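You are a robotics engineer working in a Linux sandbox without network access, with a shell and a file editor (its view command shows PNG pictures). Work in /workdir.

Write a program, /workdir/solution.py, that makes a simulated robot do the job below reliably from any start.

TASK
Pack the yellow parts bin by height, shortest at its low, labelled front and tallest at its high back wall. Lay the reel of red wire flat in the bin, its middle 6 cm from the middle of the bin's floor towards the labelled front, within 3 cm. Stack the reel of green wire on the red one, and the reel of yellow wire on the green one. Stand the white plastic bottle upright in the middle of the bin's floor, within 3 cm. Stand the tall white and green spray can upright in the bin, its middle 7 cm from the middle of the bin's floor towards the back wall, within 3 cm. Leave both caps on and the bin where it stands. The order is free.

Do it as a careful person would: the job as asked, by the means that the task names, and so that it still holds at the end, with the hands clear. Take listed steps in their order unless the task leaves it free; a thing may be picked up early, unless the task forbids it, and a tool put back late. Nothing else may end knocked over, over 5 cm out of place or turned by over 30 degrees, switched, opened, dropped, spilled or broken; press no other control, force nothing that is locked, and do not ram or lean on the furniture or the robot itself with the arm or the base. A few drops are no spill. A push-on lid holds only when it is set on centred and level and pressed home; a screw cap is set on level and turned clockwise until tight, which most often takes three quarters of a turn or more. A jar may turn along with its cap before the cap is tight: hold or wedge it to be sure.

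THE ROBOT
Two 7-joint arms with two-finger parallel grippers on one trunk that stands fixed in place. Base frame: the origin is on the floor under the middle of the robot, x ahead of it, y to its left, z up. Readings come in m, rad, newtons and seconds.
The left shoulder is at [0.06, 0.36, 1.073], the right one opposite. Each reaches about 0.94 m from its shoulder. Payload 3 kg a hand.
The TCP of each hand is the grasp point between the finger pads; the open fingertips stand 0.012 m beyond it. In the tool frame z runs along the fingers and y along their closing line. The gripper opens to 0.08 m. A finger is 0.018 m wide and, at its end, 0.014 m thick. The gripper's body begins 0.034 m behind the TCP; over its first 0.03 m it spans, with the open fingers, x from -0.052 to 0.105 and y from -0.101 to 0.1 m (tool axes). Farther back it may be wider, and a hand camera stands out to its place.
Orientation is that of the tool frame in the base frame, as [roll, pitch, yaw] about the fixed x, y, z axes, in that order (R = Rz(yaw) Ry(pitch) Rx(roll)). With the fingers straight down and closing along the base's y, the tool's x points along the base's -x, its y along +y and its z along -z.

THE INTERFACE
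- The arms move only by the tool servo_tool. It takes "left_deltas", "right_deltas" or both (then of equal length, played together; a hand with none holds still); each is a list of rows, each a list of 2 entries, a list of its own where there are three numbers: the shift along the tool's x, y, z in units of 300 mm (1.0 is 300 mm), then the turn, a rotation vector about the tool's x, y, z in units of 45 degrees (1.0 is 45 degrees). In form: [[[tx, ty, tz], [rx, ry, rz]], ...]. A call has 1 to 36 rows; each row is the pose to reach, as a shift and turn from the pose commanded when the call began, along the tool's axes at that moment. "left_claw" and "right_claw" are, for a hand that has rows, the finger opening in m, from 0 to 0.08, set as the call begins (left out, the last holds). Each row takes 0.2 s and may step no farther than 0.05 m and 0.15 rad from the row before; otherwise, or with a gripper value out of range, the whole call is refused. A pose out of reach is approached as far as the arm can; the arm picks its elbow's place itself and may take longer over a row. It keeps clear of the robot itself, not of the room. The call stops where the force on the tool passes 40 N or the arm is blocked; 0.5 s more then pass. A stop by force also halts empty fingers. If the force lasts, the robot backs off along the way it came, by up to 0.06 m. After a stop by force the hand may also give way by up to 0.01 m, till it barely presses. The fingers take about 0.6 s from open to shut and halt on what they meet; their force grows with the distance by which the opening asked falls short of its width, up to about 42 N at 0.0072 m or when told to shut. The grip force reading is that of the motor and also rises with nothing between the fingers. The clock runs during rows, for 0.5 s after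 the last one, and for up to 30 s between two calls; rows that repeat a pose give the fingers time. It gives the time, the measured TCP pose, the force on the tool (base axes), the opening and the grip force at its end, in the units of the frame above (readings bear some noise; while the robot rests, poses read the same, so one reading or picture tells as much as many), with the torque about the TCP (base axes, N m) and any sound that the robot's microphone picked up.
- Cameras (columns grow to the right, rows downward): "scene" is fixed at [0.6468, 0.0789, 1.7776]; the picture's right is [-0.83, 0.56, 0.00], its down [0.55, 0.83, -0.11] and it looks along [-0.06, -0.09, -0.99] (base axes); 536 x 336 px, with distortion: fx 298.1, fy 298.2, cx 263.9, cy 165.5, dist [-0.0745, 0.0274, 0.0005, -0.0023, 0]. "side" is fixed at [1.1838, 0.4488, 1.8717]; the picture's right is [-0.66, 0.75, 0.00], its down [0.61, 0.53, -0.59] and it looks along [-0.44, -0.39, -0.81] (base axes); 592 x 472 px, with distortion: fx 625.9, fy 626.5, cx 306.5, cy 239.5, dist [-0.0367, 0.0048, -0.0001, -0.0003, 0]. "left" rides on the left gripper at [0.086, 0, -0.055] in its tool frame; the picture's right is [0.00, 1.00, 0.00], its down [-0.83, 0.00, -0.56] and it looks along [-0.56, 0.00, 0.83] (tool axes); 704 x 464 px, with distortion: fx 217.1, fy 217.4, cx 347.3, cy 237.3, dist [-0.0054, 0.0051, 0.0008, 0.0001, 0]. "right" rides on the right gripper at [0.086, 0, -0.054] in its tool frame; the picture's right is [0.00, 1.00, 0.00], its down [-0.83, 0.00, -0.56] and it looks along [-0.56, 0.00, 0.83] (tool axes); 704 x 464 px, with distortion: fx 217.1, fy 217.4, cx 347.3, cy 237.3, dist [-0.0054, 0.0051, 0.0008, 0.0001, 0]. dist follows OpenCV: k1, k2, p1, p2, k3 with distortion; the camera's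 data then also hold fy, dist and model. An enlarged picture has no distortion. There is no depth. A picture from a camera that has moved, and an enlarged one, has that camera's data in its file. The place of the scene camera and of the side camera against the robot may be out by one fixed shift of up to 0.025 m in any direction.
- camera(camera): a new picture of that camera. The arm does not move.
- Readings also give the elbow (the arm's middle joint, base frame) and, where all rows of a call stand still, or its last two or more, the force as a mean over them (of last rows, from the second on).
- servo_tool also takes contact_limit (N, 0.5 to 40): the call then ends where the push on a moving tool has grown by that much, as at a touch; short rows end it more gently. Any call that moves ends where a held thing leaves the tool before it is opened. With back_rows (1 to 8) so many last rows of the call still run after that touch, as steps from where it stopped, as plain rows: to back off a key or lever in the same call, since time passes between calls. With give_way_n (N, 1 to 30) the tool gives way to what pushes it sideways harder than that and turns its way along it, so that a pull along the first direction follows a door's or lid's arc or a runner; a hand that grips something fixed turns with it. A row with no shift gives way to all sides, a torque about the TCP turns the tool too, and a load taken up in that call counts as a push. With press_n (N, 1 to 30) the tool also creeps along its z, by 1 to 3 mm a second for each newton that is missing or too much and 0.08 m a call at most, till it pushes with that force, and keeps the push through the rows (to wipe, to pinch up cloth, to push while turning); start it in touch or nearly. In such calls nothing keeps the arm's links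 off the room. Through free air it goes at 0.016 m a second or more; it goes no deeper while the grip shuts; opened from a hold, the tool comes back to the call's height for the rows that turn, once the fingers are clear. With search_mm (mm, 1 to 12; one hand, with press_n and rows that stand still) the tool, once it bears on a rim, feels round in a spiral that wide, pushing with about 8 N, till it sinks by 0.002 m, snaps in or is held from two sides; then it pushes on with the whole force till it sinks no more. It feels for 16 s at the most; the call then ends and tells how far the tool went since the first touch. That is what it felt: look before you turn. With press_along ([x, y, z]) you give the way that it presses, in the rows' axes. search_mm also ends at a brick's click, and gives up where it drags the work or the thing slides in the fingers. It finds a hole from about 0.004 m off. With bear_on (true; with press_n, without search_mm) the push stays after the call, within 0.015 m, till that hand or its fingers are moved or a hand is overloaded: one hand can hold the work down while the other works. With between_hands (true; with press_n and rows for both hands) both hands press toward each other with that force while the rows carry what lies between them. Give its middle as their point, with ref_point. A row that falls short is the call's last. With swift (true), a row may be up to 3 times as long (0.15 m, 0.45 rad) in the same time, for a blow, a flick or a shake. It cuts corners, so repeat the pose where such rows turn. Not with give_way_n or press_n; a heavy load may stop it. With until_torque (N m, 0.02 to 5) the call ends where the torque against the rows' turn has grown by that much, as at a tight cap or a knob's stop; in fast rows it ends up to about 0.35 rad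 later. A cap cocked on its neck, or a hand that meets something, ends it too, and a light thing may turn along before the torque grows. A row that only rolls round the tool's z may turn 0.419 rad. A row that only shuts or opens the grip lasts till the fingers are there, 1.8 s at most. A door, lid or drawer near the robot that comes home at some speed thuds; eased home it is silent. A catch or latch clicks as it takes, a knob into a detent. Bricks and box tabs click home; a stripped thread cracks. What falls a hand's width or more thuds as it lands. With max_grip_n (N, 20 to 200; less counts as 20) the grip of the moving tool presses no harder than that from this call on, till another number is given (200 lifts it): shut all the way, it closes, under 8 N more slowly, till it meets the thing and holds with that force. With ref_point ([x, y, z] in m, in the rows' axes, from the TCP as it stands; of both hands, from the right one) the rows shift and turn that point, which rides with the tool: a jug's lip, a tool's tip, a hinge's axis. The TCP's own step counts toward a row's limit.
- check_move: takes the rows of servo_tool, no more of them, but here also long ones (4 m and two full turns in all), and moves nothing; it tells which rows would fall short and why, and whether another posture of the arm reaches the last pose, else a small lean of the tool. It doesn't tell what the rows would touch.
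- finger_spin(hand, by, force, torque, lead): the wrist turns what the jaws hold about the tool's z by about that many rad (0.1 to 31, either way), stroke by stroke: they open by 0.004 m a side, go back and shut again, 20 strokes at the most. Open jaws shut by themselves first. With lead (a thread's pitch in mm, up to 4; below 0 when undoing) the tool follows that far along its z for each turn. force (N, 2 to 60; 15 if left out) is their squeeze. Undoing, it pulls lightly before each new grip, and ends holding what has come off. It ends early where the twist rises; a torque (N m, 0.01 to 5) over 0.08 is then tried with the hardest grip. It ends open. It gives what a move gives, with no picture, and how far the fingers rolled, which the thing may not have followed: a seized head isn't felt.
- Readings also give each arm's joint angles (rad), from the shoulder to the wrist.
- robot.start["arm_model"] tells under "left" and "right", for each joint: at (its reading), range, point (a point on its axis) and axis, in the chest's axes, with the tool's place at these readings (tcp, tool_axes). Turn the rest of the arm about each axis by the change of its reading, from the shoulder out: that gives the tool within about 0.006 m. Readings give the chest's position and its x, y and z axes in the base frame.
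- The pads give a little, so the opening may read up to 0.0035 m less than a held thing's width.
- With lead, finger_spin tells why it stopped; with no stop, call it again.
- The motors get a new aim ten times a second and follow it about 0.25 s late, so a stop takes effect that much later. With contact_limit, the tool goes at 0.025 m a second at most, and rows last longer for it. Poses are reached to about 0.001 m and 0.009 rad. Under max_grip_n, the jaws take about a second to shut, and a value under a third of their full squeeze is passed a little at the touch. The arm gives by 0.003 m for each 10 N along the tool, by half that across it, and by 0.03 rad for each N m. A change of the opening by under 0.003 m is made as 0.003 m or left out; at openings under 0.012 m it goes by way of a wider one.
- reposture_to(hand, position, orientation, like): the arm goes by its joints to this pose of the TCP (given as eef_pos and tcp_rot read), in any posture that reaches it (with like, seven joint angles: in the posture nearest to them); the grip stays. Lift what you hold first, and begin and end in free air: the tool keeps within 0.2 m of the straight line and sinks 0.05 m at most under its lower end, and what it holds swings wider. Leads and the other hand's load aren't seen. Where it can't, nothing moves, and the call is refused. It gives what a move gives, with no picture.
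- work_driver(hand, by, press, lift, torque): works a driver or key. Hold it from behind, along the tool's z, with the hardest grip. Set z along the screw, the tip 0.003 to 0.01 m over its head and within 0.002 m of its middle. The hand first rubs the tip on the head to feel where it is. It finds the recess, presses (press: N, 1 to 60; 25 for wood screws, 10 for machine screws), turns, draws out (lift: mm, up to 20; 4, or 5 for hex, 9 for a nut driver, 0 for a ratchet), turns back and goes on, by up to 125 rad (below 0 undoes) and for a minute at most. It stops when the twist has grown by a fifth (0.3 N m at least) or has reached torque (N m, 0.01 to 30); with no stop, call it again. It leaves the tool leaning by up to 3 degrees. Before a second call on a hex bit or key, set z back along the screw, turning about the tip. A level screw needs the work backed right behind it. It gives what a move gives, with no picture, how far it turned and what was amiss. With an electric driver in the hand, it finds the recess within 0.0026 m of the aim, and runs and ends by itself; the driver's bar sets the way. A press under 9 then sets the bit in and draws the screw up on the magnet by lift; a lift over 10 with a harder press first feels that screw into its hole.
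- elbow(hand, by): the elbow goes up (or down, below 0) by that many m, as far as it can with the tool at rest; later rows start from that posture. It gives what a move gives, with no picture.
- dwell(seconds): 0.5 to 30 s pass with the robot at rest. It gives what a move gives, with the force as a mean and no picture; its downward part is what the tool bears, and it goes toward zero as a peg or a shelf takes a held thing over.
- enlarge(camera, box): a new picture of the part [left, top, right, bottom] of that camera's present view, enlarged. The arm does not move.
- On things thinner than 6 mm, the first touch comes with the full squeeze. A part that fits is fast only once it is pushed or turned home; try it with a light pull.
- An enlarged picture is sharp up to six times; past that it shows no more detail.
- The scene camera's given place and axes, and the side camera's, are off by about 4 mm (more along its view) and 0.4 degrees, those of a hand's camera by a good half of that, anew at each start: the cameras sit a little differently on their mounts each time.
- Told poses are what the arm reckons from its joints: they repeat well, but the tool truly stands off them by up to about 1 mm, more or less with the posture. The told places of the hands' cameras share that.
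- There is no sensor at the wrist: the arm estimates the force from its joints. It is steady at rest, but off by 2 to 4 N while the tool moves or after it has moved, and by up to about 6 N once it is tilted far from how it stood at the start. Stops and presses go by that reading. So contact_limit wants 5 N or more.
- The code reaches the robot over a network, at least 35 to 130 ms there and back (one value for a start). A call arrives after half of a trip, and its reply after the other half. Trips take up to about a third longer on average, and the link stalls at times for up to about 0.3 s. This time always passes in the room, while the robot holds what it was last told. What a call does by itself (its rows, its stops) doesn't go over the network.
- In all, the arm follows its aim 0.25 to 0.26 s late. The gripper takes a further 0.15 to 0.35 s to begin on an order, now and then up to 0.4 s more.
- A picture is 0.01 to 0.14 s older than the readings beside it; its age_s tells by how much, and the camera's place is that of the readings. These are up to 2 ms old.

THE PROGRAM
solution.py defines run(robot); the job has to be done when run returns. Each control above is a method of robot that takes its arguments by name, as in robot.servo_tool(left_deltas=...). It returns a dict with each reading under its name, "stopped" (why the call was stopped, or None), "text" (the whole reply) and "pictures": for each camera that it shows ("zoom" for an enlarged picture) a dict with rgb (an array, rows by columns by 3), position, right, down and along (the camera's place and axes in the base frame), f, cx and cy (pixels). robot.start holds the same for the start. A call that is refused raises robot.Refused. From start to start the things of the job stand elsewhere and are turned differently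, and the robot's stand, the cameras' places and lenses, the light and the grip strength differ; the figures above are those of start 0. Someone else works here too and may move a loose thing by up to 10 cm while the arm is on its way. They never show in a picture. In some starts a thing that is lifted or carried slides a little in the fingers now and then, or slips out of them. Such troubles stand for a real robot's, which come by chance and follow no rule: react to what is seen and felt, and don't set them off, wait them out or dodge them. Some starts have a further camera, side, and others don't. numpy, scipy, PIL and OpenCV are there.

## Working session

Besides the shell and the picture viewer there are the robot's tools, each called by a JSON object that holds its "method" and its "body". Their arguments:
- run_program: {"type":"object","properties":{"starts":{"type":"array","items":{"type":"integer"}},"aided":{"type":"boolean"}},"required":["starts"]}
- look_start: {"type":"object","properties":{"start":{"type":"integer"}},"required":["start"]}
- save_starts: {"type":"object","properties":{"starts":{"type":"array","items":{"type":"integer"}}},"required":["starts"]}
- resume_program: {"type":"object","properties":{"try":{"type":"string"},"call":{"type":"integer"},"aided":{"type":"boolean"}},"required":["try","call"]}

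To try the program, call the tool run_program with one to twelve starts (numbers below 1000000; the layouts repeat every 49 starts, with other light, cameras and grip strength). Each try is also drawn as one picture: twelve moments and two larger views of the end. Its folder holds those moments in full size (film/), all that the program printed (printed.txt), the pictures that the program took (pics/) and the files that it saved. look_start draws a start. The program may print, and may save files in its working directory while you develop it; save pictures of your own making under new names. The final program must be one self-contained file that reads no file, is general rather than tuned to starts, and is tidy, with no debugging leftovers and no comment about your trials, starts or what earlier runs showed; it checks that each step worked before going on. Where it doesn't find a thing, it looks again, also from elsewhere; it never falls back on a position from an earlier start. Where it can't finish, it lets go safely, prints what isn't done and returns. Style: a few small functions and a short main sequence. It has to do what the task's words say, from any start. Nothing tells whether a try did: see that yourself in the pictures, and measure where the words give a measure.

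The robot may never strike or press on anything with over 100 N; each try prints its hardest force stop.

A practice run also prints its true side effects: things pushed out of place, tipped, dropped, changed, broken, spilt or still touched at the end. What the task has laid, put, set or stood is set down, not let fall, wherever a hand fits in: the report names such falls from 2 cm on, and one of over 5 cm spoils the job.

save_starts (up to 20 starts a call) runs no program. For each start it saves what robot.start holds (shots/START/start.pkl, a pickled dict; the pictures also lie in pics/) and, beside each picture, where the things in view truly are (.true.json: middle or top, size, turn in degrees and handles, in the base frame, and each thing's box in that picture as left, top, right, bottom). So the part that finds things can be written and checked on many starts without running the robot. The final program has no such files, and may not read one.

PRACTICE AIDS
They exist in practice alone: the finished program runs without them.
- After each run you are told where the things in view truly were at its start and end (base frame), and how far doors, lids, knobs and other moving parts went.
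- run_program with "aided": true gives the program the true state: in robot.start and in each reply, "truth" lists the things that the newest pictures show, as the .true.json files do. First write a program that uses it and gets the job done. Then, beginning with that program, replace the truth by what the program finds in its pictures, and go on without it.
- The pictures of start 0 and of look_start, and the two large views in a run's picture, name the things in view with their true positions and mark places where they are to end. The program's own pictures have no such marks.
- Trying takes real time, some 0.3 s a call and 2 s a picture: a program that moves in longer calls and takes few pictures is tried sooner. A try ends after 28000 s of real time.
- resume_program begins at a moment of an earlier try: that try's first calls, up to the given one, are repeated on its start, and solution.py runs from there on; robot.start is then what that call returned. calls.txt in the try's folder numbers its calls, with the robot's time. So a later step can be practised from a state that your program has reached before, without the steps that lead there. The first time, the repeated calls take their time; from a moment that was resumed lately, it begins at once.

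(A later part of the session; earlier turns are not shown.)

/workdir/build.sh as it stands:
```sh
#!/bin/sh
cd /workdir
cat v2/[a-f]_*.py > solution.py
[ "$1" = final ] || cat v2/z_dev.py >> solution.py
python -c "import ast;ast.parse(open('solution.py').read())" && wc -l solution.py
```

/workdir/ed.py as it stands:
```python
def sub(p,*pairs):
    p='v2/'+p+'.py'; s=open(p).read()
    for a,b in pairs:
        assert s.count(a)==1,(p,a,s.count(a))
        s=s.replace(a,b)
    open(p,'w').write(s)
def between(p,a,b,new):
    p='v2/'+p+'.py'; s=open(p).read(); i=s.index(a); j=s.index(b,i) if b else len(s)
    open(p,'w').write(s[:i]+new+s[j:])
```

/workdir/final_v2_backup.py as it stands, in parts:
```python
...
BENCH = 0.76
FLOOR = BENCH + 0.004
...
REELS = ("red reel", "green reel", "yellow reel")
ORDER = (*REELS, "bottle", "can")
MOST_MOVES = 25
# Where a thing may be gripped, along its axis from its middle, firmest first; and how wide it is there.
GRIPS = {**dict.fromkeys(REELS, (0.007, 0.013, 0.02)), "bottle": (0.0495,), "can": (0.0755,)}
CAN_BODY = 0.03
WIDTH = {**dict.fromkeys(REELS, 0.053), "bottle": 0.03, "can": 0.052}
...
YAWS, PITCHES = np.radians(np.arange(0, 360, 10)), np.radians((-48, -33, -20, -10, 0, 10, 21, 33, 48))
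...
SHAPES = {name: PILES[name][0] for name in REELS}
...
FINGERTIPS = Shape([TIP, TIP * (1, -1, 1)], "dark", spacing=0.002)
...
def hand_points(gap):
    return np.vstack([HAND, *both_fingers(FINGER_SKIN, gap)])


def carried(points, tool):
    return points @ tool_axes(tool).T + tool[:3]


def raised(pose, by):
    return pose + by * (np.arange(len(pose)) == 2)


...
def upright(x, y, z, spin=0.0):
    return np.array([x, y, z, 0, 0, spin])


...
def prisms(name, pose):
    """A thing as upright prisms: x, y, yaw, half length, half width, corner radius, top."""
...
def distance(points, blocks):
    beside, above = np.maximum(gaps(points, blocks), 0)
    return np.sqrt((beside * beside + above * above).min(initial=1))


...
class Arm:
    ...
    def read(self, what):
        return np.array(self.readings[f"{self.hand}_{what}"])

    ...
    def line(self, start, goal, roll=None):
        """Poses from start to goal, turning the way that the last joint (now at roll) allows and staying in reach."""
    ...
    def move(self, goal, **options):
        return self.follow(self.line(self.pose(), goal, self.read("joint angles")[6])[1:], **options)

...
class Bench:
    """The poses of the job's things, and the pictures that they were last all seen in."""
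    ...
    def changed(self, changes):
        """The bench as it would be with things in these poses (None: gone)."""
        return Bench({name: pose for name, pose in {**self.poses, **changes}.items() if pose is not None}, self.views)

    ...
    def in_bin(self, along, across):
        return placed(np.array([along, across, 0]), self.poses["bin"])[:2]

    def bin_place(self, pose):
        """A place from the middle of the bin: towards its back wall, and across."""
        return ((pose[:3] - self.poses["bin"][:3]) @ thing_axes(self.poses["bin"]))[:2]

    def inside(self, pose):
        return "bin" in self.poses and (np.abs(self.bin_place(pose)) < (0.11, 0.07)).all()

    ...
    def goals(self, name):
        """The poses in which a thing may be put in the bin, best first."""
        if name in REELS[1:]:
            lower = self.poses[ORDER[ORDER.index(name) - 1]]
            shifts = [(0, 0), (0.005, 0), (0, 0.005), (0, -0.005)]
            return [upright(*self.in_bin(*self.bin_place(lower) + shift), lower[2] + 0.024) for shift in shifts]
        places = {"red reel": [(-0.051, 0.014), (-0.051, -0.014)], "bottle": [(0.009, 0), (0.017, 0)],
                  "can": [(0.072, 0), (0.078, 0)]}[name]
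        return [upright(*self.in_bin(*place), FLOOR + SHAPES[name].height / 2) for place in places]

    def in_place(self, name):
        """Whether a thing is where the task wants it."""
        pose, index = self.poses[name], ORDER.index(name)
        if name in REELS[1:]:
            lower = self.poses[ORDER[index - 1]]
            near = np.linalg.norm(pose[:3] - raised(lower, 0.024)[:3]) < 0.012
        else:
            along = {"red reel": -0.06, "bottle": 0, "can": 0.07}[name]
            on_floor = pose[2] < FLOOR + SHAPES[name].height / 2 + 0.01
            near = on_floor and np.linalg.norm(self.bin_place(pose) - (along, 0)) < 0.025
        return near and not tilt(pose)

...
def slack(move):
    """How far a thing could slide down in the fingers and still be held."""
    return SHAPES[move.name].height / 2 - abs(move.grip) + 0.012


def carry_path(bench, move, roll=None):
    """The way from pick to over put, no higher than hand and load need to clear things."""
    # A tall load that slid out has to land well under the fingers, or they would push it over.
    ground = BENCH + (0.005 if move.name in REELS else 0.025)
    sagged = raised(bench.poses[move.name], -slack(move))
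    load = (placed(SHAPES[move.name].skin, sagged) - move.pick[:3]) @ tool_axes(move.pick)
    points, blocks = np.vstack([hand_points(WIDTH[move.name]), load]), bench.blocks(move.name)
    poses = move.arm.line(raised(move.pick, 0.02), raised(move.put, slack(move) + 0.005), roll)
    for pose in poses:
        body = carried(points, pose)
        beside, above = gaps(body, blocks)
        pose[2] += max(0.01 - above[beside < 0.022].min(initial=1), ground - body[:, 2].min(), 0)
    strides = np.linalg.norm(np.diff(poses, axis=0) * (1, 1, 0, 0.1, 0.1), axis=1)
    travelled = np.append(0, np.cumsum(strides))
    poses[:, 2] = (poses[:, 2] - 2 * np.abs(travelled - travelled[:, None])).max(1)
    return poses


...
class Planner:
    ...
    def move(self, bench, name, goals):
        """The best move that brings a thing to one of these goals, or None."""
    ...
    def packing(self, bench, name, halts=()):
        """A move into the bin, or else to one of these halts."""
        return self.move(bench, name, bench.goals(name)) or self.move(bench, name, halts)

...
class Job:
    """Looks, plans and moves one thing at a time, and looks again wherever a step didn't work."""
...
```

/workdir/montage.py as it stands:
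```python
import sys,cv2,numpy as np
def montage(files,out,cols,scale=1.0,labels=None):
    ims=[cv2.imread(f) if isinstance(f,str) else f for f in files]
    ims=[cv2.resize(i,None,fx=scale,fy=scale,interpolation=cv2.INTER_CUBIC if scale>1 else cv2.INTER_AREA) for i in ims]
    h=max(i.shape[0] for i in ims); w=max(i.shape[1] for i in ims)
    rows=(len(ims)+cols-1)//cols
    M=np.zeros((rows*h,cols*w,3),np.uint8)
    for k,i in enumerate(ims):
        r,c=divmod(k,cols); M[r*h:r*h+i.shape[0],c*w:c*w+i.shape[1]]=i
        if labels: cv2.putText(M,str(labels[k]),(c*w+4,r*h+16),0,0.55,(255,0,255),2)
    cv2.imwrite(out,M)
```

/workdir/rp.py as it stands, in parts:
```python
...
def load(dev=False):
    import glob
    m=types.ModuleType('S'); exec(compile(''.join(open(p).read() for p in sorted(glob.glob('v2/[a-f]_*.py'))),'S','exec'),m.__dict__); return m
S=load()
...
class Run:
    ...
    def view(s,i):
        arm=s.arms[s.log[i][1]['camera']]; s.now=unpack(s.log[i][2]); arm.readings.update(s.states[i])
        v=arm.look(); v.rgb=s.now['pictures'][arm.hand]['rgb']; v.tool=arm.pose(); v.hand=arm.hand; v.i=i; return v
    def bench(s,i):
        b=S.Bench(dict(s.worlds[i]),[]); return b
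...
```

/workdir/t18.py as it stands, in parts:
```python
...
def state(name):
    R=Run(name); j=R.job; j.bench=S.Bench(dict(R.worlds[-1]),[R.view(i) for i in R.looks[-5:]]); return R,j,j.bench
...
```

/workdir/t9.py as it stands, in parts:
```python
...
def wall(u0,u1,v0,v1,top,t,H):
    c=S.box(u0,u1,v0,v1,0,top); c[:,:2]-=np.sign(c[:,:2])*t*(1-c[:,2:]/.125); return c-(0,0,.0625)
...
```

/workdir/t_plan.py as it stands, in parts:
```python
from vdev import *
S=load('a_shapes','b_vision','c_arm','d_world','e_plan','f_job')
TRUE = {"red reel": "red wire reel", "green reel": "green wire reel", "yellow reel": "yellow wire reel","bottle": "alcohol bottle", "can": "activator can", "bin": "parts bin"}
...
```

```bash
cd /workdir; ls runs | wc -l; for d in runs/0{1,2}*; do [ -f $d/trace.txt ] || continue; grep -q "left the tool" $d/trace.txt || continue; echo "== $d: $(tail -1 $d/printed.txt)"; grep -A3 "left the tool" $d/trace.txt | grep -E "left the tool|^DONE" | cut -c1-130; done; echo; for d in runs/024*; do echo $d $(wc -l < $d/calls.txt) $(tail -1 $d/calls.txt); done
```

```text
120
== runs/010_start52: Not done: bottle, can
    32 t80 r rows16 [0.694, -0.269, 0.889] gap 0.0000 stopped in row 6 (right hand): the held thing left the tool; the commanded p
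DONE red reel False red -2,-97 true [0.702, -0.311, 0.772, 0.0, 210.0]
    430 t837 r rows5 [0.8, -0.531, 0.947] gap 0.0231 stopped in row 5 (right hand): the held thing left the tool; the commanded po
DONE can False can -113,-1 true [0.759, -0.53, 0.852, 0.0, 128.0]
== runs/011_start60: The bin is packed.
    60 t154 r rows9 [0.757, -0.029, 1.013] gap 0.0000 stopped in row 5 (right hand): the held thing left the tool; the commanded p
DONE bottle False bot 14,-49 a-1 true [0.765, -0.052, 0.819, 0.0, 2.0]
    83 t223 r rows8 [0.761, -0.033, 1.015] gap 0.0000 stopped in row 4 (right hand): the held thing left the tool; the commanded p
DONE bottle False bot 4,-4 a5 true [0.763, -0.048, 0.819, 0.0, -1.0]
== runs/011_start62: The bin is packed.
    44 t120 l rows10 [0.694, 0.206, 0.886] gap 0.0000 stopped in row 5 (left hand): the held thing left the tool; the commanded po
DONE yellow reel False yel 5,-10 true [0.671, 0.278, 0.772, 0.0, 68.0]
== runs/011_start64: The bin is packed.
    59 t154 r rows16 [0.79, -0.296, 0.977] gap 0.0000 stopped in row 4 (right hand): the held thing left the tool; the commanded p
DONE bottle False bot 5,-29 a8 true [0.799, -0.343, 0.819, 0.0, 193.0]
== runs/011_start65: Not done: yellow reel, bottle, can
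    45 t122 l rows21 [0.67, 0.237, 0.893] gap 0.0000 stopped in row 5 (left hand): the held thing left the tool; the commanded pos
DONE yellow reel False yel -8,12 true [0.679, 0.259, 0.772, 0.0, 265.0]
== runs/011_start66: Not done: bottle, can
    60 t159 r rows10 [0.666, -0.181, 0.993] gap 0.0000 stopped in row 4 (right hand): the held thing left the tool; the commanded 
DONE bottle False bot -82,-49,36 a21 tilt 0/90.0 true [0.753, -0.185, 0.782, 90.0, 8.0]
== runs/011_start67: Not done: red reel, green reel, yellow reel, bottle, can
    18 t59 r rows20 [0.709, -0.015, 0.895] gap 0.0425 stopped in row 4 (right hand): the held thing left the tool; the commanded p
DONE red reel False red 7,-312,-4 true [0.709, -0.016, 0.776, 0.0, 106.0]
== runs/014_start66: The bin is packed.
    86 t234 r rows18 [0.674, -0.416, 0.96] gap 0.0000 stopped in row 4 (right hand): the held thing left the tool; the commanded p
DONE can False can 3,-0 true [0.668, -0.511, 0.852, 0.0, 98.0]
    291 t804 r rows17 [0.67, -0.394, 0.96] gap 0.0000 stopped in row 4 (right hand): the held thing left the tool; the commanded p
DONE can False can -3,-88,50 tilt 0/90.0 true [0.667, -0.417, 0.801, 90.0, 71.0]
== runs/014_start70: Not done: can
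    65 t171 r rows13 [0.774, -0.215, 0.96] gap 0.0000 stopped in row 4 (right hand): the held thing left the tool; the commanded p
DONE can False can -1,-123,50 tilt 0/90.0 true [0.771, -0.209, 0.801, 90.0, 269.0]
== runs/014_start71: The bin is packed.
    69 t181 r rows15 [0.782, -0.08, 0.992] gap 0.0000 stopped in row 4 (right hand): the held thing left the tool; the commanded p
DONE bottle False bot -7,3 a3 true [0.79, -0.091, 0.819, 0.0, 270.0]
== runs/014_start72: The bin is packed.
    68 t171 r rows9 [0.704, -0.056, 1.023] gap 0.0000 stopped in row 5 (right hand): the held thing left the tool; the commanded p
DONE bottle False bot -83,64,36 a62 tilt 0/90.0 true [0.774, -0.14, 0.782, 90.0, -61.0]
== runs/014_start75: The bin is packed.
    16 t53 r rows14 [0.648, -0.165, 0.866] gap 0.0000 stopped in row 6 (right hand): the held thing left the tool; the commanded p
DONE red reel False red -4,-92 true [0.644, -0.227, 0.772, 0.0, 82.0]
    60 t161 l rows11 [0.676, 0.197, 0.881] gap 0.0000 stopped in row 5 (left hand): the held thing left the tool; the commanded po
DONE yellow reel False yel 8,43 true [0.676, 0.233, 0.772, 0.0, -21.0]
== runs/015_start66: The bin is packed.
    70 t202 r rows22 [0.674, -0.4, 0.963] gap 0.0000 stopped in row 8 (right hand): the held thing left the tool; the commanded po
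DONE can False can -27,-81 true [0.696, -0.435, 0.852, 0.0, -24.0]
== runs/015_start70: The bin is packed.
    60 t174 l rows17 [0.672, 0.204, 0.854] gap 0.0000 stopped in row 5 (left hand): the held thing left the tool; the commanded po
DONE yellow reel False yel -1,3 true [0.675, 0.22, 0.772, 0.0, -49.0]
== runs/015_start76: The bin is packed.
    28 t91 r rows16 [0.631, -0.123, 0.859] gap 0.0155 stopped in row 5 (right hand): the held thing left the tool; the commanded p
DONE green reel False gre 6,-17 true [0.618, -0.133, 0.772, 0.0, 260.0]
    78 t222 l rows18 [0.669, 0.084, 0.928] gap 0.0000 stopped in row 14 (left hand): the held thing left the tool; the commanded p
DONE yellow reel False yel 10,107,-15 tilt 0/90.0 true [0.674, 0.138, 0.787, 90.0, 89.0]
    182 t511 r rows22 [0.74, -0.193, 0.858] gap 0.0000 stopped in row 5 (right hand): the held thing left the tool; the commanded 
DONE yellow reel False yel -0,0 true [0.741, -0.193, 0.772, 0.0, 15.0]
    203 t562 r rows18 [0.702, -0.081, 0.9] gap 0.0428 stopped in row 11 (right hand): the held thing left the tool; the commanded 
DONE yellow reel False yel 13,-94 true [0.727, -0.099, 0.772, 0.0, 31.0]
    236 t639 r rows22 [0.675, -0.297, 0.895] gap 0.0000 stopped in row 5 (right hand): the held thing left the tool; the commanded
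DONE bottle False bot 1,-1 a-14 true [0.668, -0.349, 0.819, 0.0, 133.0]
== runs/015_start81: The bin is packed.
    16 t59 r rows22 [0.648, -0.164, 0.855] gap 0.0000 stopped in row 10 (right hand): the held thing left the tool; the commanded 
DONE red reel False red -43,-55 tilt 0/180.0 true [0.683, -0.244, 0.772, 180.0, 177.0]
    37 t111 r rows20 [0.68, -0.211, 0.855] gap 0.0000 stopped in row 5 (right hand): the held thing left the tool; the commanded p
DONE red reel False red -3,-1 tilt 0/180.0 true [0.686, -0.241, 0.772, 180.0, 167.0]
    76 t213 r rows18 [0.623, -0.212, 0.83] gap 0.0178 stopped in row 4 (right hand): the held thing left the tool; the commanded p
DONE red reel False red -8,-6 tilt 0/180.0 true [0.626, -0.238, 0.772, 180.0, 153.0]
    120 t335 l rows14 [0.661, 0.146, 0.85] gap 0.0266 stopped in row 4 (left hand): the held thing left the tool; the commanded po
DONE yellow reel False yel 2,3 true [0.658, 0.144, 0.772, 0.0, 130.0]
== runs/015_start82: The bin is packed.
    17 t64 l rows22 [0.663, 0.074, 0.932] gap 0.0003 stopped in row 19 (left hand): the held thing left the tool; the commanded po
DONE red reel False red 74,-112 true [0.585, -0.077, 0.772, 0.0, 172.0]
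== runs/015_start83: The bin is packed.
    17 t59 r rows22 [0.665, -0.272, 0.835] gap 0.0215 stopped in row 4 (right hand): the held thing left the tool; the commanded p
DONE red reel False red 2,-7 true [0.663, -0.296, 0.772, 0.0, -37.0]
== runs/016_start101: Not done: can
    101 t265 r rows16 [0.808, 0.024, 1.051] gap 0.0000 stopped in row 7 (right hand): the held thing left the tool; the commanded 
DONE can False can -87,26,40 tilt 0/83.0 true [0.913, -0.037, 0.811, 83.0, 233.0]
== runs/016_start105: The bin is packed.
    17 t58 r rows22 [0.665, -0.201, 0.881] gap 0.0096 stopped in row 8 (right hand): the held thing left the tool; the commanded p
DONE red reel False red -27,-32 true [0.691, -0.22, 0.772, 0.0, -20.0]
    82 t225 l rows17 [0.669, 0.232, 0.9] gap 0.0000 stopped in row 7 (left hand): the held thing left the tool; the commanded pose
DONE yellow reel False yel 5,-0 true [0.665, 0.245, 0.772, 0.0, 118.0]
== runs/016_start84: The bin is packed.
    16 t56 r rows20 [0.594, -0.207, 0.831] gap 0.0425 stopped in row 4 (right hand): the held thing left the tool; the commanded p
DONE red reel False red -0,-20 true [0.592, -0.23, 0.772, 0.0, 13.0]
    74 t205 r rows22 [0.676, -0.26, 0.895] gap 0.0050 stopped in row 4 (right hand): the held thing left the tool; the commanded p
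DONE bottle False bot -4,-7 a2 true [0.682, -0.303, 0.819, 0.0, 137.0]
== runs/016_start98: The bin is packed.
    19 t64 r rows8 [0.66, 0.085, 0.828] gap 0.0163 stopped in row 1 (right hand): the held thing left the tool; the commanded pose
DONE red reel False red -3,-298,-4 true [0.66, 0.086, 0.776, 0.0, 81.0]
    41 t115 r rows19 [0.653, -0.112, 0.88] gap 0.0337 stopped in row 6 (right hand): the held thing left the tool; the commanded p
DONE green reel False gre 3,-27 true [0.649, -0.097, 0.772, 0.0, 128.0]
    91 t232 r rows18 [0.716, -0.047, 0.95] gap 0.0000 stopped in row 5 (right hand): the held thing left the tool; the commanded p
DONE bottle False bot 3,1 a-4 true [0.712, -0.049, 0.819, 0.0, -80.0]
    125 t324 r rows22 [0.718, -0.226, 0.96] gap 0.0350 stopped in row 11 (right hand): the held thing left the tool; the commanded
DONE can False can -5,-199,50 tilt 0/90.0 true [0.688, -0.2, 0.801, 90.0, 80.0]
== runs/016_start99: Not done: green reel, yellow reel, bottle, can
    47 t137 l rows19 [0.714, 0.034, 0.902] gap 0.0302 stopped in row 17 (left hand): the held thing left the tool; the commanded p
DONE green reel False gre -14,-152,-4 tilt 0/180.0 true [0.729, 0.011, 0.776, 180.0, -78.0]
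== runs/017_start98: [ 6.59e-01 -2.02e-01  8.52e-01  0.00e+00  2.08e+02]
    1 t325 r rows22 [0.719, -0.216, 0.959] gap 0.0000 stopped in row 12 (right hand): the held thing left the tool; the commanded 
== runs/018_start98: [0.696, -0.191, 0.801, 90.0, 94.0]
    2 t327 r rows22 [0.719, -0.224, 0.963] gap 0.0000 stopped in row 11 (right hand): the held thing left the tool; the commanded 
== runs/021_start110: The bin is packed.
    40 t117 l rows21 [0.669, 0.236, 0.841] gap 0.0000 stopped in row 9 (left hand): the held thing left the tool; the commanded po
DONE yellow reel False yel 5,89 true [0.672, 0.276, 0.772, 0.0, 160.0]
    77 t202 l rows20 [0.676, 0.16, 0.931] gap 0.0000 stopped in row 15 (left hand): the held thing left the tool; the commanded po
DONE yellow reel False yel 27,163 true [0.679, 0.178, 0.772, 0.0, 156.0]
== runs/021_start115: The bin is packed.
    16 t56 r rows20 [0.621, -0.044, 0.888] gap 0.0424 stopped in row 20 (right hand): the held thing left the tool; the commanded 
DONE red reel False red -25,-277,-4 true [0.622, -0.049, 0.776, 0.0, -90.0]
== runs/021_start116: The bin is packed.
    30 t85 r rows15 [0.703, -0.106, 0.931] gap 0.0000 stopped in row 10 (right hand): the held thing left the tool; the commanded 
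DONE green reel False gre -6,-54 true [0.702, -0.116, 0.772, 0.0, -36.0]
== runs/021_start118: The bin is packed.
    29 t86 r rows18 [0.652, -0.119, 0.868] gap 0.0252 stopped in row 6 (right hand): the held thing left the tool; the commanded p
DONE green reel False gre 2,-37 true [0.647, -0.126, 0.772, 0.0, 92.0]
== runs/023_start120: The bin is packed.
    40 t123 l rows19 [0.708, 0.276, 0.81] gap 0.0000 stopped in row 5 (left hand): the held thing left the tool; the commanded pos
DONE yellow reel False yel 1,16 true [0.706, 0.317, 0.772, 0.0, 172.0]
    61 t174 l rows19 [0.71, 0.13, 0.931] gap 0.0000 stopped in row 15 (left hand): the held thing left the tool; the commanded pos
DONE yellow reel False yel -5,156 true [0.712, 0.16, 0.772, 0.0, 150.0]
== runs/023_start121: The bin is packed.
    29 t85 r rows21 [0.688, -0.138, 0.924] gap 0.0424 stopped in row 9 (right hand): the held thing left the tool; the commanded p
DONE green reel False gre -32,-1 true [0.716, -0.163, 0.772, 0.0, -46.0]
== runs/023_start124: The bin is packed.
    17 t53 r rows22 [0.644, -0.241, 0.831] gap 0.0000 stopped in row 6 (right hand): the held thing left the tool; the commanded p
DONE red reel False red -1,-41 true [0.641, -0.279, 0.772, 0.0, 97.0]
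== runs/023_start126: The bin is packed.
    72 t187 r rows17 [0.722, -0.117, 0.942] gap 0.0000 stopped in row 4 (right hand): the held thing left the tool; the commanded 
DONE bottle False bot 2,-5 a6 true [0.721, -0.121, 0.819, 0.0, 178.0]
== runs/025_start39: The bin is packed.
    43 t129 l rows11 [0.62, 0.19, 0.853] gap 0.0000 stopped in row 11 (left hand): the held thing left the tool; the commanded pos
DONE yellow reel False yel 3,-53 true [0.623, 0.181, 0.772, 0.0, -41.0]
    82 t219 r rows22 [0.6, 0.046, 0.931] gap 0.0000 stopped in row 17 (right hand): the held thing left the tool; the commanded po
DONE yellow reel False yel -24,11 tilt 0/180.0 true [0.599, 0.154, 0.772, 180.0, 149.0]

runs/024_start39 51 51 153.7 s servo_tool
runs/024_start40 111 111 285.1 s servo_tool
runs/024_start41 88 88 222.4 s reposture_to
runs/024_start42 163 163 384.9 s servo_tool
runs/024_start43 87 87 222.7 s servo_tool
runs/024_start44 83 83 217.7 s servo_tool
runs/024_start45 87 87 219.3 s servo_tool
runs/024_start46 102 102 254.8 s servo_tool
runs/024_start47 133 133 313.4 s servo_tool
runs/024_start48 105 105 260.6 s reposture_to
```

```bash
cd /workdir; python3 -c "
import pickle,cv2,numpy as np
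from PIL import Image
log=pickle.load(open('runs/025_start39/log.pkl','rb'))
ims=[]
for n in (40,79,100):
    name,kw,r=log[n]
    p=list(r['pictures'].values())[0]
    im=cv2.imdecode(p['rgb'],1)
    ims.append(cv2.resize(im[190:370,230:470],None,fx=2,fy=2))
Image.fromarray(np.hstack(ims)).save('/tmp/flip.png')
"
```

```text
(no output)
```

View /tmp/flip.png

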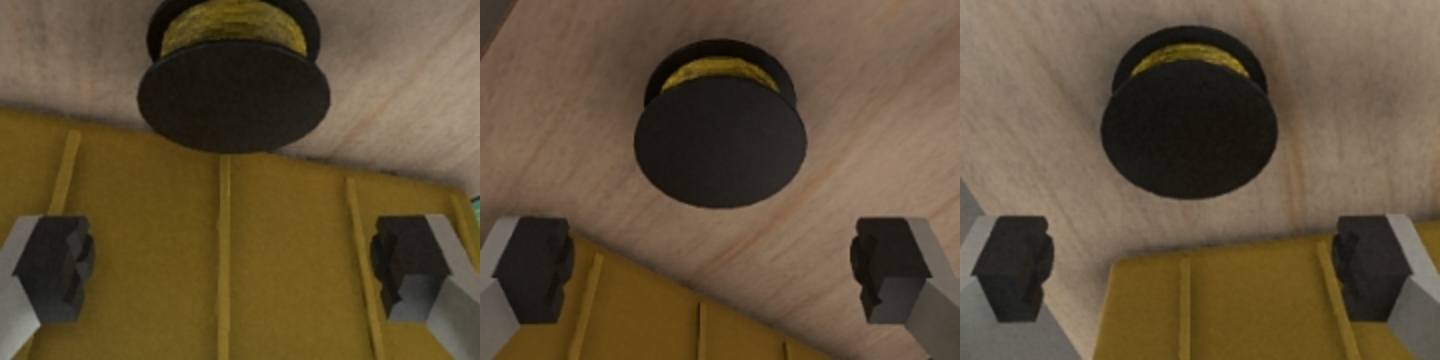

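```bash
cd /workdir; cat ed.py | head -40; ls dev shots | head -80; cat dev/$(ls -t dev | head -1); sed -n 14,45p runs/021_start115/trace.txt | cut -c1-170
```

```text
def sub(p,*pairs):
    p='v2/'+p+'.py'; s=open(p).read()
    for a,b in pairs:
        assert s.count(a)==1,(p,a,s.count(a))
        s=s.replace(a,b)
    open(p,'w').write(s)
def between(p,a,b,new):
    p='v2/'+p+'.py'; s=open(p).read(); i=s.index(a); j=s.index(b,i) if b else len(s)
    open(p,'w').write(s[:i]+new+s[j:])
dev:
cal.pkl
m0.png
m1.png
p0.txt
p1.txt
q.pkl
r1.py
r2.py
r3.py
solution_aided2.py
v2_016
v2_021

shots:
0
1
10
11
12
13
14
15
16
17
18
19
2
20
21
22
23
24
25
26
27
28
29
3
30
31
32
33
34
35
36
37
38
4
5
6
7
8
9
def _run(p):
    job = _resumed(p, '016_start103', 67)
    for arm in job.arms:
        print(arm.hand, arm.read('grip_force'), _r(arm.pose()))
        arm.let_go()
        print(arm.read('finger_gap'), _r(arm.pose()))
        arm.park()
    16 t56 r rows20 [0.621, -0.044, 0.888] gap 0.0424 stopped in row 20 (right hand): the held thing left the tool; the commanded pose is now the measured 
    17 t59 r rows4 [0.621, -0.044, 0.888] gap 0.0614  
DONE red reel False red -25,-277,-4 true [0.622, -0.049, 0.776, 0.0, -90.0]
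    18 t60 r rows3 [0.621, -0.045, 1.02] gap 0.0614  
    19 t64 r rows18 [0.63, -0.399, 1.15] gap 0.0801  
    20 t66 l rows5 [0.63, 0.4, 1.15] gap 0.0801  
    23 t68 r rows6 [0.63, -0.14, 1.149] gap 0.0801  
    24 t70 l rows6 [0.631, 0.141, 1.149] gap 0.0801  
    27 t72 r rows9 [0.421, -0.45, 1.12] gap 0.0801  
    28 t74 l rows4 [0.614, 0.004, 1.151] gap 0.0801  
SURVEY 10s missing [] doubted (('red reel',),): red -0,-1 | gre -2,-1 | yel -3,-0 | bot 2,1 a0 | can 3,0 | bin 1,0 a-0
PLAN 3s -> ('green reel', 'right', 0.007, [0.571, -0.206, 0.779, 3.491, 0.367], [0.625, -0.046, 0.807, 2.268, 0.37])
    30 t91 l rows11 [0.42, 0.451, 1.12] gap 0.0801  
    31 t96 r rows22 [0.545, -0.247, 1.038] gap 0.0689  
    32 t97 r rows5 [0.572, -0.206, 1.021] gap 0.0689  
  LOOK True gre -1,-1
    34 t106 r rows20 [0.572, -0.206, 0.828] gap 0.0689  
  LOOK True gre -0,-1
    36 t108 r rows5 [0.573, -0.206, 0.779] gap 0.0689  
    37 t110 r rows4 [0.573, -0.206, 0.779] gap 0.0530  
    38 t114 r rows16 [0.625, -0.045, 0.897] gap 0.0530  
    39 t119 r rows22 [0.626, -0.046, 0.811] gap 0.0530  
    40 t120 r rows3 [0.626, -0.046, 0.807] gap 0.0530 stopped in row 3 (right hand): the force on the tool changed by as much as was asked; the commanded  
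    41 t122 r rows4 [0.626, -0.046, 0.807] gap 0.0619  
    42 t124 r rows5 [0.625, -0.045, 1.02] gap 0.0619  
  LOOK True gre -2,-2
DONE green reel True gre -2,-2 true [0.626, -0.045, 0.8, 0.0, 157.0]
PLAN 2s -> ('yellow reel', 'left', 0.007, [0.6, 0.284, 0.779, 2.793, 0.0], [0.624, -0.047, 0.831, 2.268, 0.0])
    44 t130 r rows18 [0.419, -0.448, 1.123] gap 0.0619  
    45 t132 r rows0 [0.42, -0.45, 1.12] gap 0.0619  
    46 t137 l rows22 [0.572, 0.31, 1.036] gap 0.0689  
    47 t139 l rows5 [0.601, 0.284, 1.02] gap 0.0689  
```

```bash
cd /workdir; cat > t23.py <<'E'
import pickle, numpy as np, cv2
exec(open('final_v2_backup.py').read())
log = pickle.load(open('runs/025_start39/log.pkl','rb'))
start = dict(log[0][2]); start['pictures'] = {k: {**q, 'rgb': cv2.imdecode(q['rgb'], 1)} for k, q in start['pictures'].items()}
class R: pass
R.start = start
job = Job(R)
b = Bench({'bin': upright(0.66, 0, BENCH + 0.0625, 0)}, [])
blocks = b.blocks()
for gap in (0.0, 0.02):
  print('gap', gap, 'room mm (best pitch) for the lowest tip corner 1 mm under the reel top; rows u, cols v')
  hand = hand_points(gap)
  vs = np.arange(0, 0.061, 0.008)
  print('      ', '   '.join(f'{v*1000:6.0f}' for v in vs))
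  for u in np.arange(-0.09, 0.031, 0.01):
    row = []
    for v in vs:
        best = (-1, 0, 0)
        for yaw in np.radians([80, 90, 100, 260, 270, 280]):
            for pitch in PITCHES:
                p = np.array([0, 0, 0, yaw, pitch])
                tips = carried(FINGERTIPS.corners * (1, 0, 1), p)
                low = tips[tips[:, 2].argmin()]
                p[:3] = (0.66 + u, v, FLOOR + 0.023) - low
                best = max(best, (distance(carried(hand, p), blocks), pitch, yaw))
        row.append(f'{best[0]*1000:3.0f}({np.degrees(best[1]):3.0f})')
    print(f'{u*1000:5.0f} ', ' '.join(row))
E
python3 t23.py
```

```text
gap 0.0 room mm (best pitch) for the lowest tip corner 1 mm under the reel top; rows u, cols v
            0        8       16       24       32       40       48       56
  -90    0( 48)   0( 48)   0( 48)   0( 48)   0( 48)   0( 48)   0( 48)   0( 48)
  -80    0( 48)   0( 48)   0( 48)   0( 21)   1( 10)   0( 10)   0( 48)   0( 48)
  -70    0( 48)   0( 48)   0( 48)   0( 21)   1( 10)   2( 10)   0( 21)   0( 48)
  -60    0( 48)   0( 48)   0( 48)   0( 21)   1( 10)   2( 10)   0( 21)   0( 48)
  -50    0( 48)   0( 48)   0( 48)   0( 21)   1( 10)   2( 10)   0( 21)   0( 48)
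  -40    0( 48)   0( 48)   0( 48)   0( 21)   1( 10)   2( 10)   0( 21)   0( 48)
  -30    0( 48)   0( 48)   0( 48)   0( 21)   1( 10)   2( 10)   0( 21)   0( 48)
  -20    0( 48)   0( 48)   0( 48)   0( 21)   1( 10)   2( 10)   0( 21)   0( 48)
  -10    0( 48)   0( 48)   0( 48)   1( 21)   4( 21)   6( 21)   4( 21)   0( 33)
   -0    0( 48)   0( 48)   0( 48)   1( 21)   6( 21)   6( 21)   6( 33)   0( 33)
   10    0( 48)   0( 48)   0( 48)   0( 48)   0( 48)   0( 48)   0( 48)   0( 48)
   20    0( 48)   0( 48)   0( 48)   0( 48)   0( 48)   0( 48)   0( 48)   0( 48)
   30    0( 48)   0( 48)   0( 48)   0( 48)   0( 48)   0( 48)   0( 48)   0( 48)
gap 0.02 room mm (best pitch) for the lowest tip corner 1 mm under the reel top; rows u, cols v
            0        8       16       24       32       40       48       56
  -90    0( 48)   0( 48)   0( 48)   0( 48)   0( 48)   0( 48)   0( 48)   0( 48)
  -80    0( 48)   0( 48)   0( 48)   0( 48)   0( 48)   0( 48)   0( 48)   0( 48)
  -70    0( 48)   0( 48)   0( 48)   0( 21)   1( 10)   0( 10)   0( 48)   0( 48)
  -60    0( 48)   0( 48)   0( 48)   0( 21)   1( 10)   2( 10)   0( 21)   0( 48)
  -50    0( 48)   0( 48)   0( 48)   0( 21)   1( 10)   2( 10)   0( 21)   0( 48)
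  -40    0( 48)   0( 48)   0( 48)   0( 21)   1( 10)   2( 10)   0( 21)   0( 48)
  -30    0( 48)   0( 48)   0( 48)   0( 21)   1( 10)   2( 10)   0( 21)   0( 48)
  -20    0( 48)   0( 48)   0( 48)   0( 21)   1( 10)   2( 10)   0( 21)   0( 48)
  -10    0( 48)   0( 48)   0( 48)   1( 21)   4( 21)   6( 21)   4( 21)   0( 33)
   -0    0( 48)   0( 48)   0( 48)   1( 21)   6( 21)   6( 21)   6( 33)   0( 33)
   10    0( 48)   0( 48)   0( 48)   0( 48)   0( 48)   0( 48)   0( 48)   0( 48)
   20    0( 48)   0( 48)   0( 48)   0( 48)   0( 48)   0( 48)   0( 48)   0( 48)
   30    0( 48)   0( 48)   0( 48)   0( 48)   0( 48)   0( 48)   0( 48)   0( 48)
```

```bash
cd /workdir; cp -r v2 dev/v2_024; python3 - <<'E'
from ed import *
sub('a_shapes', ('''MOST_MOVES = 25
''', '''MOST_MOVES = 25
# Where things belong, from the middle of the bin's floor towards its back wall.
ALONG = {"red reel": -0.06, "bottle": 0.0, "can": 0.07}
'''))
between('d_world', '''        places = {"red reel"''', '''    def in_place''', '''        if name == "red reel":
            # The hand gets deep enough only a little aside of the very spot.
            places = [(ALONG[name] + 0.009, across) for across in (0.014, -0.014)]
        else:
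            ahead = max(self.bin_place(self.poses[other])[0] for other in ORDER[:ORDER.index(name)])
            places = [(np.clip(ahead + 0.056, *{"bottle": (0.009, 0.02), "can": (0.072, 0.078)}[name]), 0)]
        height, spin = FLOOR + SHAPES[name].height / 2, self.poses["bin"][5]
        return [upright(*self.in_bin(*place), height, spin) for place in places]

''')
sub('d_world', ('''            along = {"red reel": -0.06, "bottle": 0, "can": 0.07}[name]
''', '''            within = 0.03 if name in REELS else 0.025
'''), ('''(along, 0)) < 0.025''', '''(ALONG[name], 0)) < within'''))
sub('e_plan', ('''    poses = move.arm.line(raised(move.pick, 0.02), raised(move.put, slack(move) + 0.005), roll)
''', '''    over = raised(move.put, slack(move) + 0.005)
    if move.name == "red reel" and bench.inside(move.goal):
        # The hand can hardly get at a reel on the bin's floor, so this one starts down over the very spot.
        over[:2] = bench.in_bin(ALONG[move.name], 0)
    poses = move.arm.line(raised(move.pick, 0.02), over, roll)
'''))
E
./build.sh final; diff final_v2_backup.py solution.py; ls shots/0 shots/0/pics; python3 -c "
import json; d=json.load(open('shots/0/pics/000_scene.true.json')); print(str(d)[:900])"; head -30 t22.py
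```

```text
972 solution.py
23a24,25
> # Where things belong, from the middle of the bin's floor towards its back wall.
> ALONG = {"red reel": -0.06, "bottle": 0.0, "can": 0.07}
658,660c660,667
<         places = {"red reel": [(-0.051, 0.014), (-0.051, -0.014)], "bottle": [(0.009, 0), (0.017, 0)],
<                   "can": [(0.072, 0), (0.078, 0)]}[name]
<         return [upright(*self.in_bin(*place), FLOOR + SHAPES[name].height / 2) for place in places]
---
>         if name == "red reel":
>             # The hand gets deep enough only a little aside of the very spot.
>             places = [(ALONG[name] + 0.009, across) for across in (0.014, -0.014)]
>         else:
>             ahead = max(self.bin_place(self.poses[other])[0] for other in ORDER[:ORDER.index(name)])
>             places = [(np.clip(ahead + 0.056, *{"bottle": (0.009, 0.02), "can": (0.072, 0.078)}[name]), 0)]
>         height, spin = FLOOR + SHAPES[name].height / 2, self.poses["bin"][5]
>         return [upright(*self.in_bin(*place), height, spin) for place in places]
669c676
<             along = {"red reel": -0.06, "bottle": 0, "can": 0.07}[name]
---
>             within = 0.03 if name in REELS else 0.025
671c678
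<             near = on_floor and np.linalg.norm(self.bin_place(pose) - (along, 0)) < 0.025
---
>             near = on_floor and np.linalg.norm(self.bin_place(pose) - (ALONG[name], 0)) < within
749c756,760
<     poses = move.arm.line(raised(move.pick, 0.02), raised(move.put, slack(move) + 0.005), roll)
---
>     over = raised(move.put, slack(move) + 0.005)
>     if move.name == "red reel" and bench.inside(move.goal):
>         # The hand can hardly get at a reel on the bin's floor, so this one starts down over the very spot.
>         over[:2] = bench.in_bin(ALONG[move.name], 0)
>     poses = move.arm.line(raised(move.pick, 0.02), over, roll)
shots/0:
pics
start.pkl

shots/0/pics:
000_left.json
000_left.png
000_left.true.json
000_right.json
000_right.png
000_right.true.json
000_scene.json
000_scene.png
000_scene.true.json
000_side.json
000_side.png
000_side.true.json
{'time_s': 0.0, 'things': [{'name': 'red wire reel', 'centre': [0.657, -0.211, 0.772], 'size': [0.054, 0.053, 0.024], 'yaw': -4.0, 'tilt': 0, 'foot_top_z': [0.76, 0.784], 'box': [207, 123, 224, 139]}, {'name': 'parts bin', 'top': [0.71, 0.1, 0.764], 'size': [0.136, 0.221], 'yaw': -90.0}, {'name': 'green wire reel', 'centre': [0.652, -0.123, 0.772], 'size': [0.054, 0.053, 0.024], 'yaw': 44.0, 'tilt': 0, 'foot_top_z': [0.76, 0.784], 'box': [222, 144, 239, 160]}, {'name': 'yellow wire reel', 'centre': [0.673, 0.321, 0.772], 'size': [0.054, 0.053, 0.024], 'yaw': -167.0, 'tilt': 0, 'foot_top_z': [0.76, 0.784], 'box': [291, 258, 308, 277]}, {'name': 'alcohol bottle', 'centre': [0.715, -0.049, 0.818], 'size': [0.068, 0.042, 0.116], 'yaw': -176.0, 'tilt': 0, 'foot_top_z': [0.76, 0.876], 'box': [213, 169, 238, 190]}, {'name': 'activator can', 'centre': [0.68, -0.398, 0.837], 'size': [0.052, 0.052
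# upright things in awkward spots: plannable?
from t18 import *
rng=np.random.default_rng(int(sys.argv[1])); 
for run in sys.argv[2:]:
    R,j,b0=state(run); w0=R.worlds[R.looks[3]]; b0.views=[R.view(i) for i in R.looks[:4]]
    for name in S.ORDER:
      for kind in ('wall','moved'):
        b=b0.changed({n:w0[n] for n in S.ORDER[S.ORDER.index(name):]})
        for _ in range(5000):
            p=w0[name].copy(); p[5]=rng.uniform(0,3)
            if kind=='wall': p[:2]+=(b0.poses[name][:2]-p[:2])*rng.random()+rng.normal(0,.03,2)
            else: a=rng.uniform(0,6.3); p[:2]+=rng.uniform(.04,.1)*np.array([np.cos(a),np.sin(a)])
            pts=S.placed(S.SHAPES[name].skin,p); room=S.distance(pts,b.blocks(name)); wall=S.distance(pts,S.prisms('bin',b.poses['bin']))
            if room>0.002 and not b.inside(p) and (wall<.025 or kind=='moved') and w0['bin'][0]-.2<p[0]<w0['bin'][0]+.12: break
        b.poses[name]=p; j.bench=b; o=f'{run} {name[:3]} {kind} {p[:2].round(3)} uv{b.bin_place(p).round(2)} room {room*1000:.0f} wall {wall*1000:.0f}:'
        for k in range(5):
            t=time.time()
            try: m=j.next_move()
            except S.Stuck as e: o+=f' STUCK {time.time()-t:.0f}s'; break
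            o+=f' {m.name[:3]} {m.arm.hand[0]}'+('' if b.inside(m.goal) else f' out {time.time()-t:.0f}s')+' |'; b.poses[m.name]=m.goal
            if b.in_place(name): break
        print(o,flush=True)
```

```bash
cd /workdir; cat t18.py | head -20; cat > t24.py <<'E'
from t18 import *
for run in sys.argv[1:]:
    R,j,b0=state(run); w0=R.worlds[R.looks[3]]; b0.views=[R.view(i) for i in R.looks[:4]]
    b=b0.changed({n:w0[n] for n in S.ORDER}); j.bench=b
    m=j.planner.packing(b,'red reel')
    if not m: print(run,'none'); continue
    end=S.carry_path(b,m)[-1]; walls=S.prisms('bin',b.poses['bin']); hand=S.hand_points(0.053)
    o=[]
    for top in (end, np.array([*m.put[:2],*end[2:]])):
        line=np.linspace(top,[*m.put[:3],*end[3:]],23)
        d=[S.distance(S.carried(hand,p),walls)*1000 for p in line]
        o.append(' '.join(f'{x:2.0f}' for x in d[::2])+f' min {min(d):.1f}')
    print(run[-12:],f'top {end[2]:.3f} pitch {m.put[4]:.2f} yaw {np.degrees(m.put[3]-b.poses["bin"][5]):.0f} |',' | '.join(o),flush=True)
E
ls -d runs/021* runs/023* | xargs -n 6 -P 4 python3 t24.py 2>&1 | tail -30
```

```text
from rp import *
def state(name):
    R=Run(name); j=R.job; j.bench=S.Bench(dict(R.worlds[-1]),[R.view(i) for i in R.looks[-5:]]); return R,j,j.bench
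def top(b,name,spots,S_=700):
    im=np.full((int(.55*S_),int(1.3*S_),3),255,np.uint8); f=lambda p:(int((.65-p[1])*S_),int((1.0-p[0])*S_))
    X,Y=np.mgrid[1.0:.45:-1/S_,.65:-.65:-1/S_]; v=b.views[0]
    for v in (b.views[0],b.views[1]):
        px=v.pixels(np.stack([X,Y,X*0+.76],-1)).astype(np.float32); w=cv2.remap(v.rgb[:,:,::-1].copy(),px[...,0],px[...,1],1)[:im.shape[0],:im.shape[1]]
        m=(Y*np.sign(v.tool[1])>-.02)[:w.shape[0],:w.shape[1]]; im[:w.shape[0],:w.shape[1]][m]=w[m]
    for n,p in b.poses.items():
        for part in S.SHAPES[n].parts: cv2.polylines(im,[cv2.convexHull(np.array([f(q) for q in S.placed(part,p)]))],True,(255,0,0),1)
    for k,s in enumerate(spots): cv2.putText(im,str(k),(f(s)[0]-5,f(s)[1]+4),0,.4,(0,0,255),1)
    return im
if __name__=='__main__':
  ims=[]
  for run,name in (('011_start86','red reel'),('011_start65','yellow reel')):
    R,j,b=state(run); spots=b.spare_spots(name); ims.append(top(b,name,spots))
    for gone in ([],['bottle'],['can'],['bottle','can']):
        bb=b.changed(dict.fromkeys(gone)); picks,st=S.grasps(b.poses[name],.013)
        print(run,gone,[(a.hand,{float(p):int(k) for p in np.unique(st) if (k:=np.isfinite(t[st==p]).sum())}) for a in j.arms for t in [S.comfort(a,picks,.069,bb.blocks(name),.004)[0]]])
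Traceback (most recent call last):
  File "/workdir/t24.py", line 3, in <module>
    R,j,b0=state(run); w0=R.worlds[R.looks[3]]; b0.views=[R.view(i) for i in R.looks[:4]]
           ~~~~~^^^^^
  File "/workdir/t18.py", line 3, in state
    R=Run(name); j=R.job; j.bench=S.Bench(dict(R.worlds[-1]),[R.view(i) for i in R.looks[-5:]]); return R,j,j.bench
  File "/workdir/rp.py", line 13, in __init__
    s.name=name; s.log=pickle.load(open(f'runs/{name}/log.pkl','rb')); s.start=unpack(s.log[0][2]); s.job=S.Job(s)
                                   ~~~~^^^^^^^^^^^^^^^^^^^^^^^^^^^^^
FileNotFoundError: [Errno 2] No such file or directory: 'runs/runs/023_start119/log.pkl'
Traceback (most recent call last):
  File "/workdir/t24.py", line 3, in <module>
    R,j,b0=state(run); w0=R.worlds[R.looks[3]]; b0.views=[R.view(i) for i in R.looks[:4]]
           ~~~~~^^^^^
  File "/workdir/t18.py", line 3, in state
    R=Run(name); j=R.job; j.bench=S.Bench(dict(R.worlds[-1]),[R.view(i) for i in R.looks[-5:]]); return R,j,j.bench
  File "/workdir/rp.py", line 13, in __init__
    s.name=name; s.log=pickle.load(open(f'runs/{name}/log.pkl','rb')); s.start=unpack(s.log[0][2]); s.job=S.Job(s)
                                   ~~~~^^^^^^^^^^^^^^^^^^^^^^^^^^^^^
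FileNotFoundError: [Errno 2] No such file or directory: 'runs/runs/021_start107/log.pkl'
Traceback (most recent call last):
  File "/workdir/t24.py", line 3, in <module>
    R,j,b0=state(run); w0=R.worlds[R.looks[3]]; b0.views=[R.view(i) for i in R.looks[:4]]
           ~~~~~^^^^^
  File "/workdir/t18.py", line 3, in state
    R=Run(name); j=R.job; j.bench=S.Bench(dict(R.worlds[-1]),[R.view(i) for i in R.looks[-5:]]); return R,j,j.bench
  File "/workdir/rp.py", line 13, in __init__
    s.name=name; s.log=pickle.load(open(f'runs/{name}/log.pkl','rb')); s.start=unpack(s.log[0][2]); s.job=S.Job(s)
                                   ~~~~^^^^^^^^^^^^^^^^^^^^^^^^^^^^^
FileNotFoundError: [Errno 2] No such file or directory: 'runs/runs/023_start125/log.pkl'
```

```bash
cd /workdir; head -12 rp.py; ls runs | grep -E '^(021|023)' | xargs -n 6 -P 4 python3 t24.py 2>&1 | tail -30
```

```text
"""Offline access to the logs of the dev trailer."""
import sys,types,time,pickle,cv2,numpy as np
from montage import montage
def load(dev=False):
    import glob
    m=types.ModuleType('S'); exec(compile(''.join(open(p).read() for p in sorted(glob.glob('v2/[a-f]_*.py'))),'S','exec'),m.__dict__); return m
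S=load()
TRUE = {"red reel": "red wire reel", "green reel": "green wire reel", "yellow reel": "yellow wire reel","bottle": "alcohol bottle", "can": "activator can", "bin": "parts bin"}
def unpack(r):
    r=dict(r); r['pictures']={k:{**p,'rgb':cv2.imdecode(p['rgb'],1)} for k,p in r['pictures'].items()}; return r
class Run:
    def __init__(s,name):
021_start113 top 0.871 pitch 0.37 yaw 80 | 11  6  6  4  4  3  2  2  0  1  2  4 min 0.0 | 20 18 16 14 11  9  7  5  4  4  4  4 min 3.7
023_start119 top 0.871 pitch 0.37 yaw 80 | 11  6  6  4  4  3  2  2  0  1  2  4 min 0.0 | 20 18 16 14 11  9  7  5  4  4  4  4 min 3.7
023_start125 top 0.871 pitch 0.37 yaw 80 | 11  6  6  4  4  3  2  2  0  1  2  4 min 0.0 | 20 18 16 14 11  9  7  5  4  4  4  4 min 3.7
021_start107 top 0.871 pitch 0.37 yaw 280 | 11  6  6  5  4  3  2  1  0  1  2  4 min 0.0 | 20 18 16 13 11  9  7  6  4  4  4  4 min 3.7
023_start126 top 0.872 pitch 0.17 yaw 90 | 25 21 17 16 16 16 14 12 11  9  5  3 min 2.8 | 34 30 27 26 22 20 18 15 13 11  5  3 min 3.1
023_start120 top 0.871 pitch 0.37 yaw 280 | 11  6  6  5  4  3  2  1  0  1  2  4 min 0.0 | 20 18 16 13 11  9  7  6  4  4  4  4 min 3.7
021_start108 top 0.871 pitch 0.37 yaw 280 | 11  6  6  5  4  3  2  1  0  1  2  4 min 0.0 | 20 18 16 13 11  9  7  6  4  4  4  4 min 3.7
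021_start114 top 0.872 pitch 0.17 yaw 90 | 25 21 17 16 16 16 14 12 11  9  5  3 min 2.8 | 34 30 27 26 22 20 18 15 13 11  5  3 min 3.1
023_start121 top 0.871 pitch 0.37 yaw 280 | 11  6  6  5  4  3  2  1  0  1  2  4 min 0.0 | 20 18 16 13 11  9  7  6  4  4  4  4 min 3.7
021_start115 top 0.871 pitch 0.37 yaw 80 | 11  6  6  4  4  3  2  2  0  1  2  4 min 0.0 | 20 18 16 14 11  9  7  5  4  4  4  4 min 3.7
023_start127 top 0.871 pitch 0.37 yaw 80 | 11  6  6  4  4  3  2  2  0  1  2  4 min 0.0 | 20 18 16 14 11  9  7  5  4  4  4  4 min 3.7
021_start109 top 0.865 pitch 0.17 yaw 90 | 19 16 15 15 15 14 13 11 10  8  4  3 min 2.7 | 30 27 26 23 21 19 16 14 12  9  5  3 min 3.1
023_start122 top 0.871 pitch 0.37 yaw 80 | 11  6  6  4  4  3  2  2  0  1  2  4 min 0.0 | 20 18 16 14 11  9  7  5  4  4  4  4 min 3.7
021_start116 top 0.871 pitch 0.37 yaw 90 | 11  8  7  6  5  4  3  2  2  3  4  4 min 1.7 | 22 20 17 15 13 11  9  7  6  6  6  4 min 4.4
023_start123 top 0.871 pitch 0.37 yaw 280 | 11  6  6  5  4  3  2  1  0  1  2  4 min 0.0 | 20 18 16 13 11  9  7  6  4  4  4  4 min 3.7
023_start128 top 0.871 pitch 0.37 yaw 280 | 11  6  6  5  4  3  2  1  0  1  2  4 min 0.0 | 20 18 16 13 11  9  7  6  4  4  4  4 min 3.7
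021_start110 top 0.871 pitch 0.37 yaw 280 | 11  6  6  5  4  3  2  1  0  1  2  4 min 0.0 | 20 18 16 13 11  9  7  6  4  4  4  4 min 3.7
023_start124 top 0.871 pitch 0.37 yaw 280 | 11  6  6  5  4  3  2  1  0  1  2  4 min 0.0 | 20 18 16 13 11  9  7  6  4  4  4  4 min 3.7
021_start117 top 0.871 pitch 0.37 yaw 80 | 11  6  6  4  4  3  2  2  0  1  2  4 min 0.0 | 20 18 16 14 11  9  7  5  4  4  4  4 min 3.7
021_start111 top 0.871 pitch 0.37 yaw 280 | 11  6  6  5  4  3  2  1  0  1  2  4 min 0.0 | 20 18 16 13 11  9  7  6  4  4  4  4 min 3.7
023_start129 top 0.871 pitch 0.37 yaw 280 | 11  6  6  5  4  3  2  1  0  1  2  4 min 0.0 | 20 18 16 13 11  9  7  6  4  4  4  4 min 3.7
023_start130 top 0.871 pitch 0.37 yaw 280 | 11  6  6  5  4  3  2  1  0  1  2  4 min 0.0 | 20 18 16 13 11  9  7  6  4  4  4  4 min 3.7
021_start118 top 0.872 pitch 0.17 yaw 90 | 25 21 17 16 16 16 14 12 11  9  5  3 min 2.8 | 34 30 27 26 22 20 18 15 13 11  5  3 min 3.1
021_start112 top 0.866 pitch 0.17 yaw 90 | 20 17 15 15 15 15 13 12 10  8  4  3 min 2.7 | 30 28 26 23 21 19 17 15 12 10  5  3 min 3.1
```

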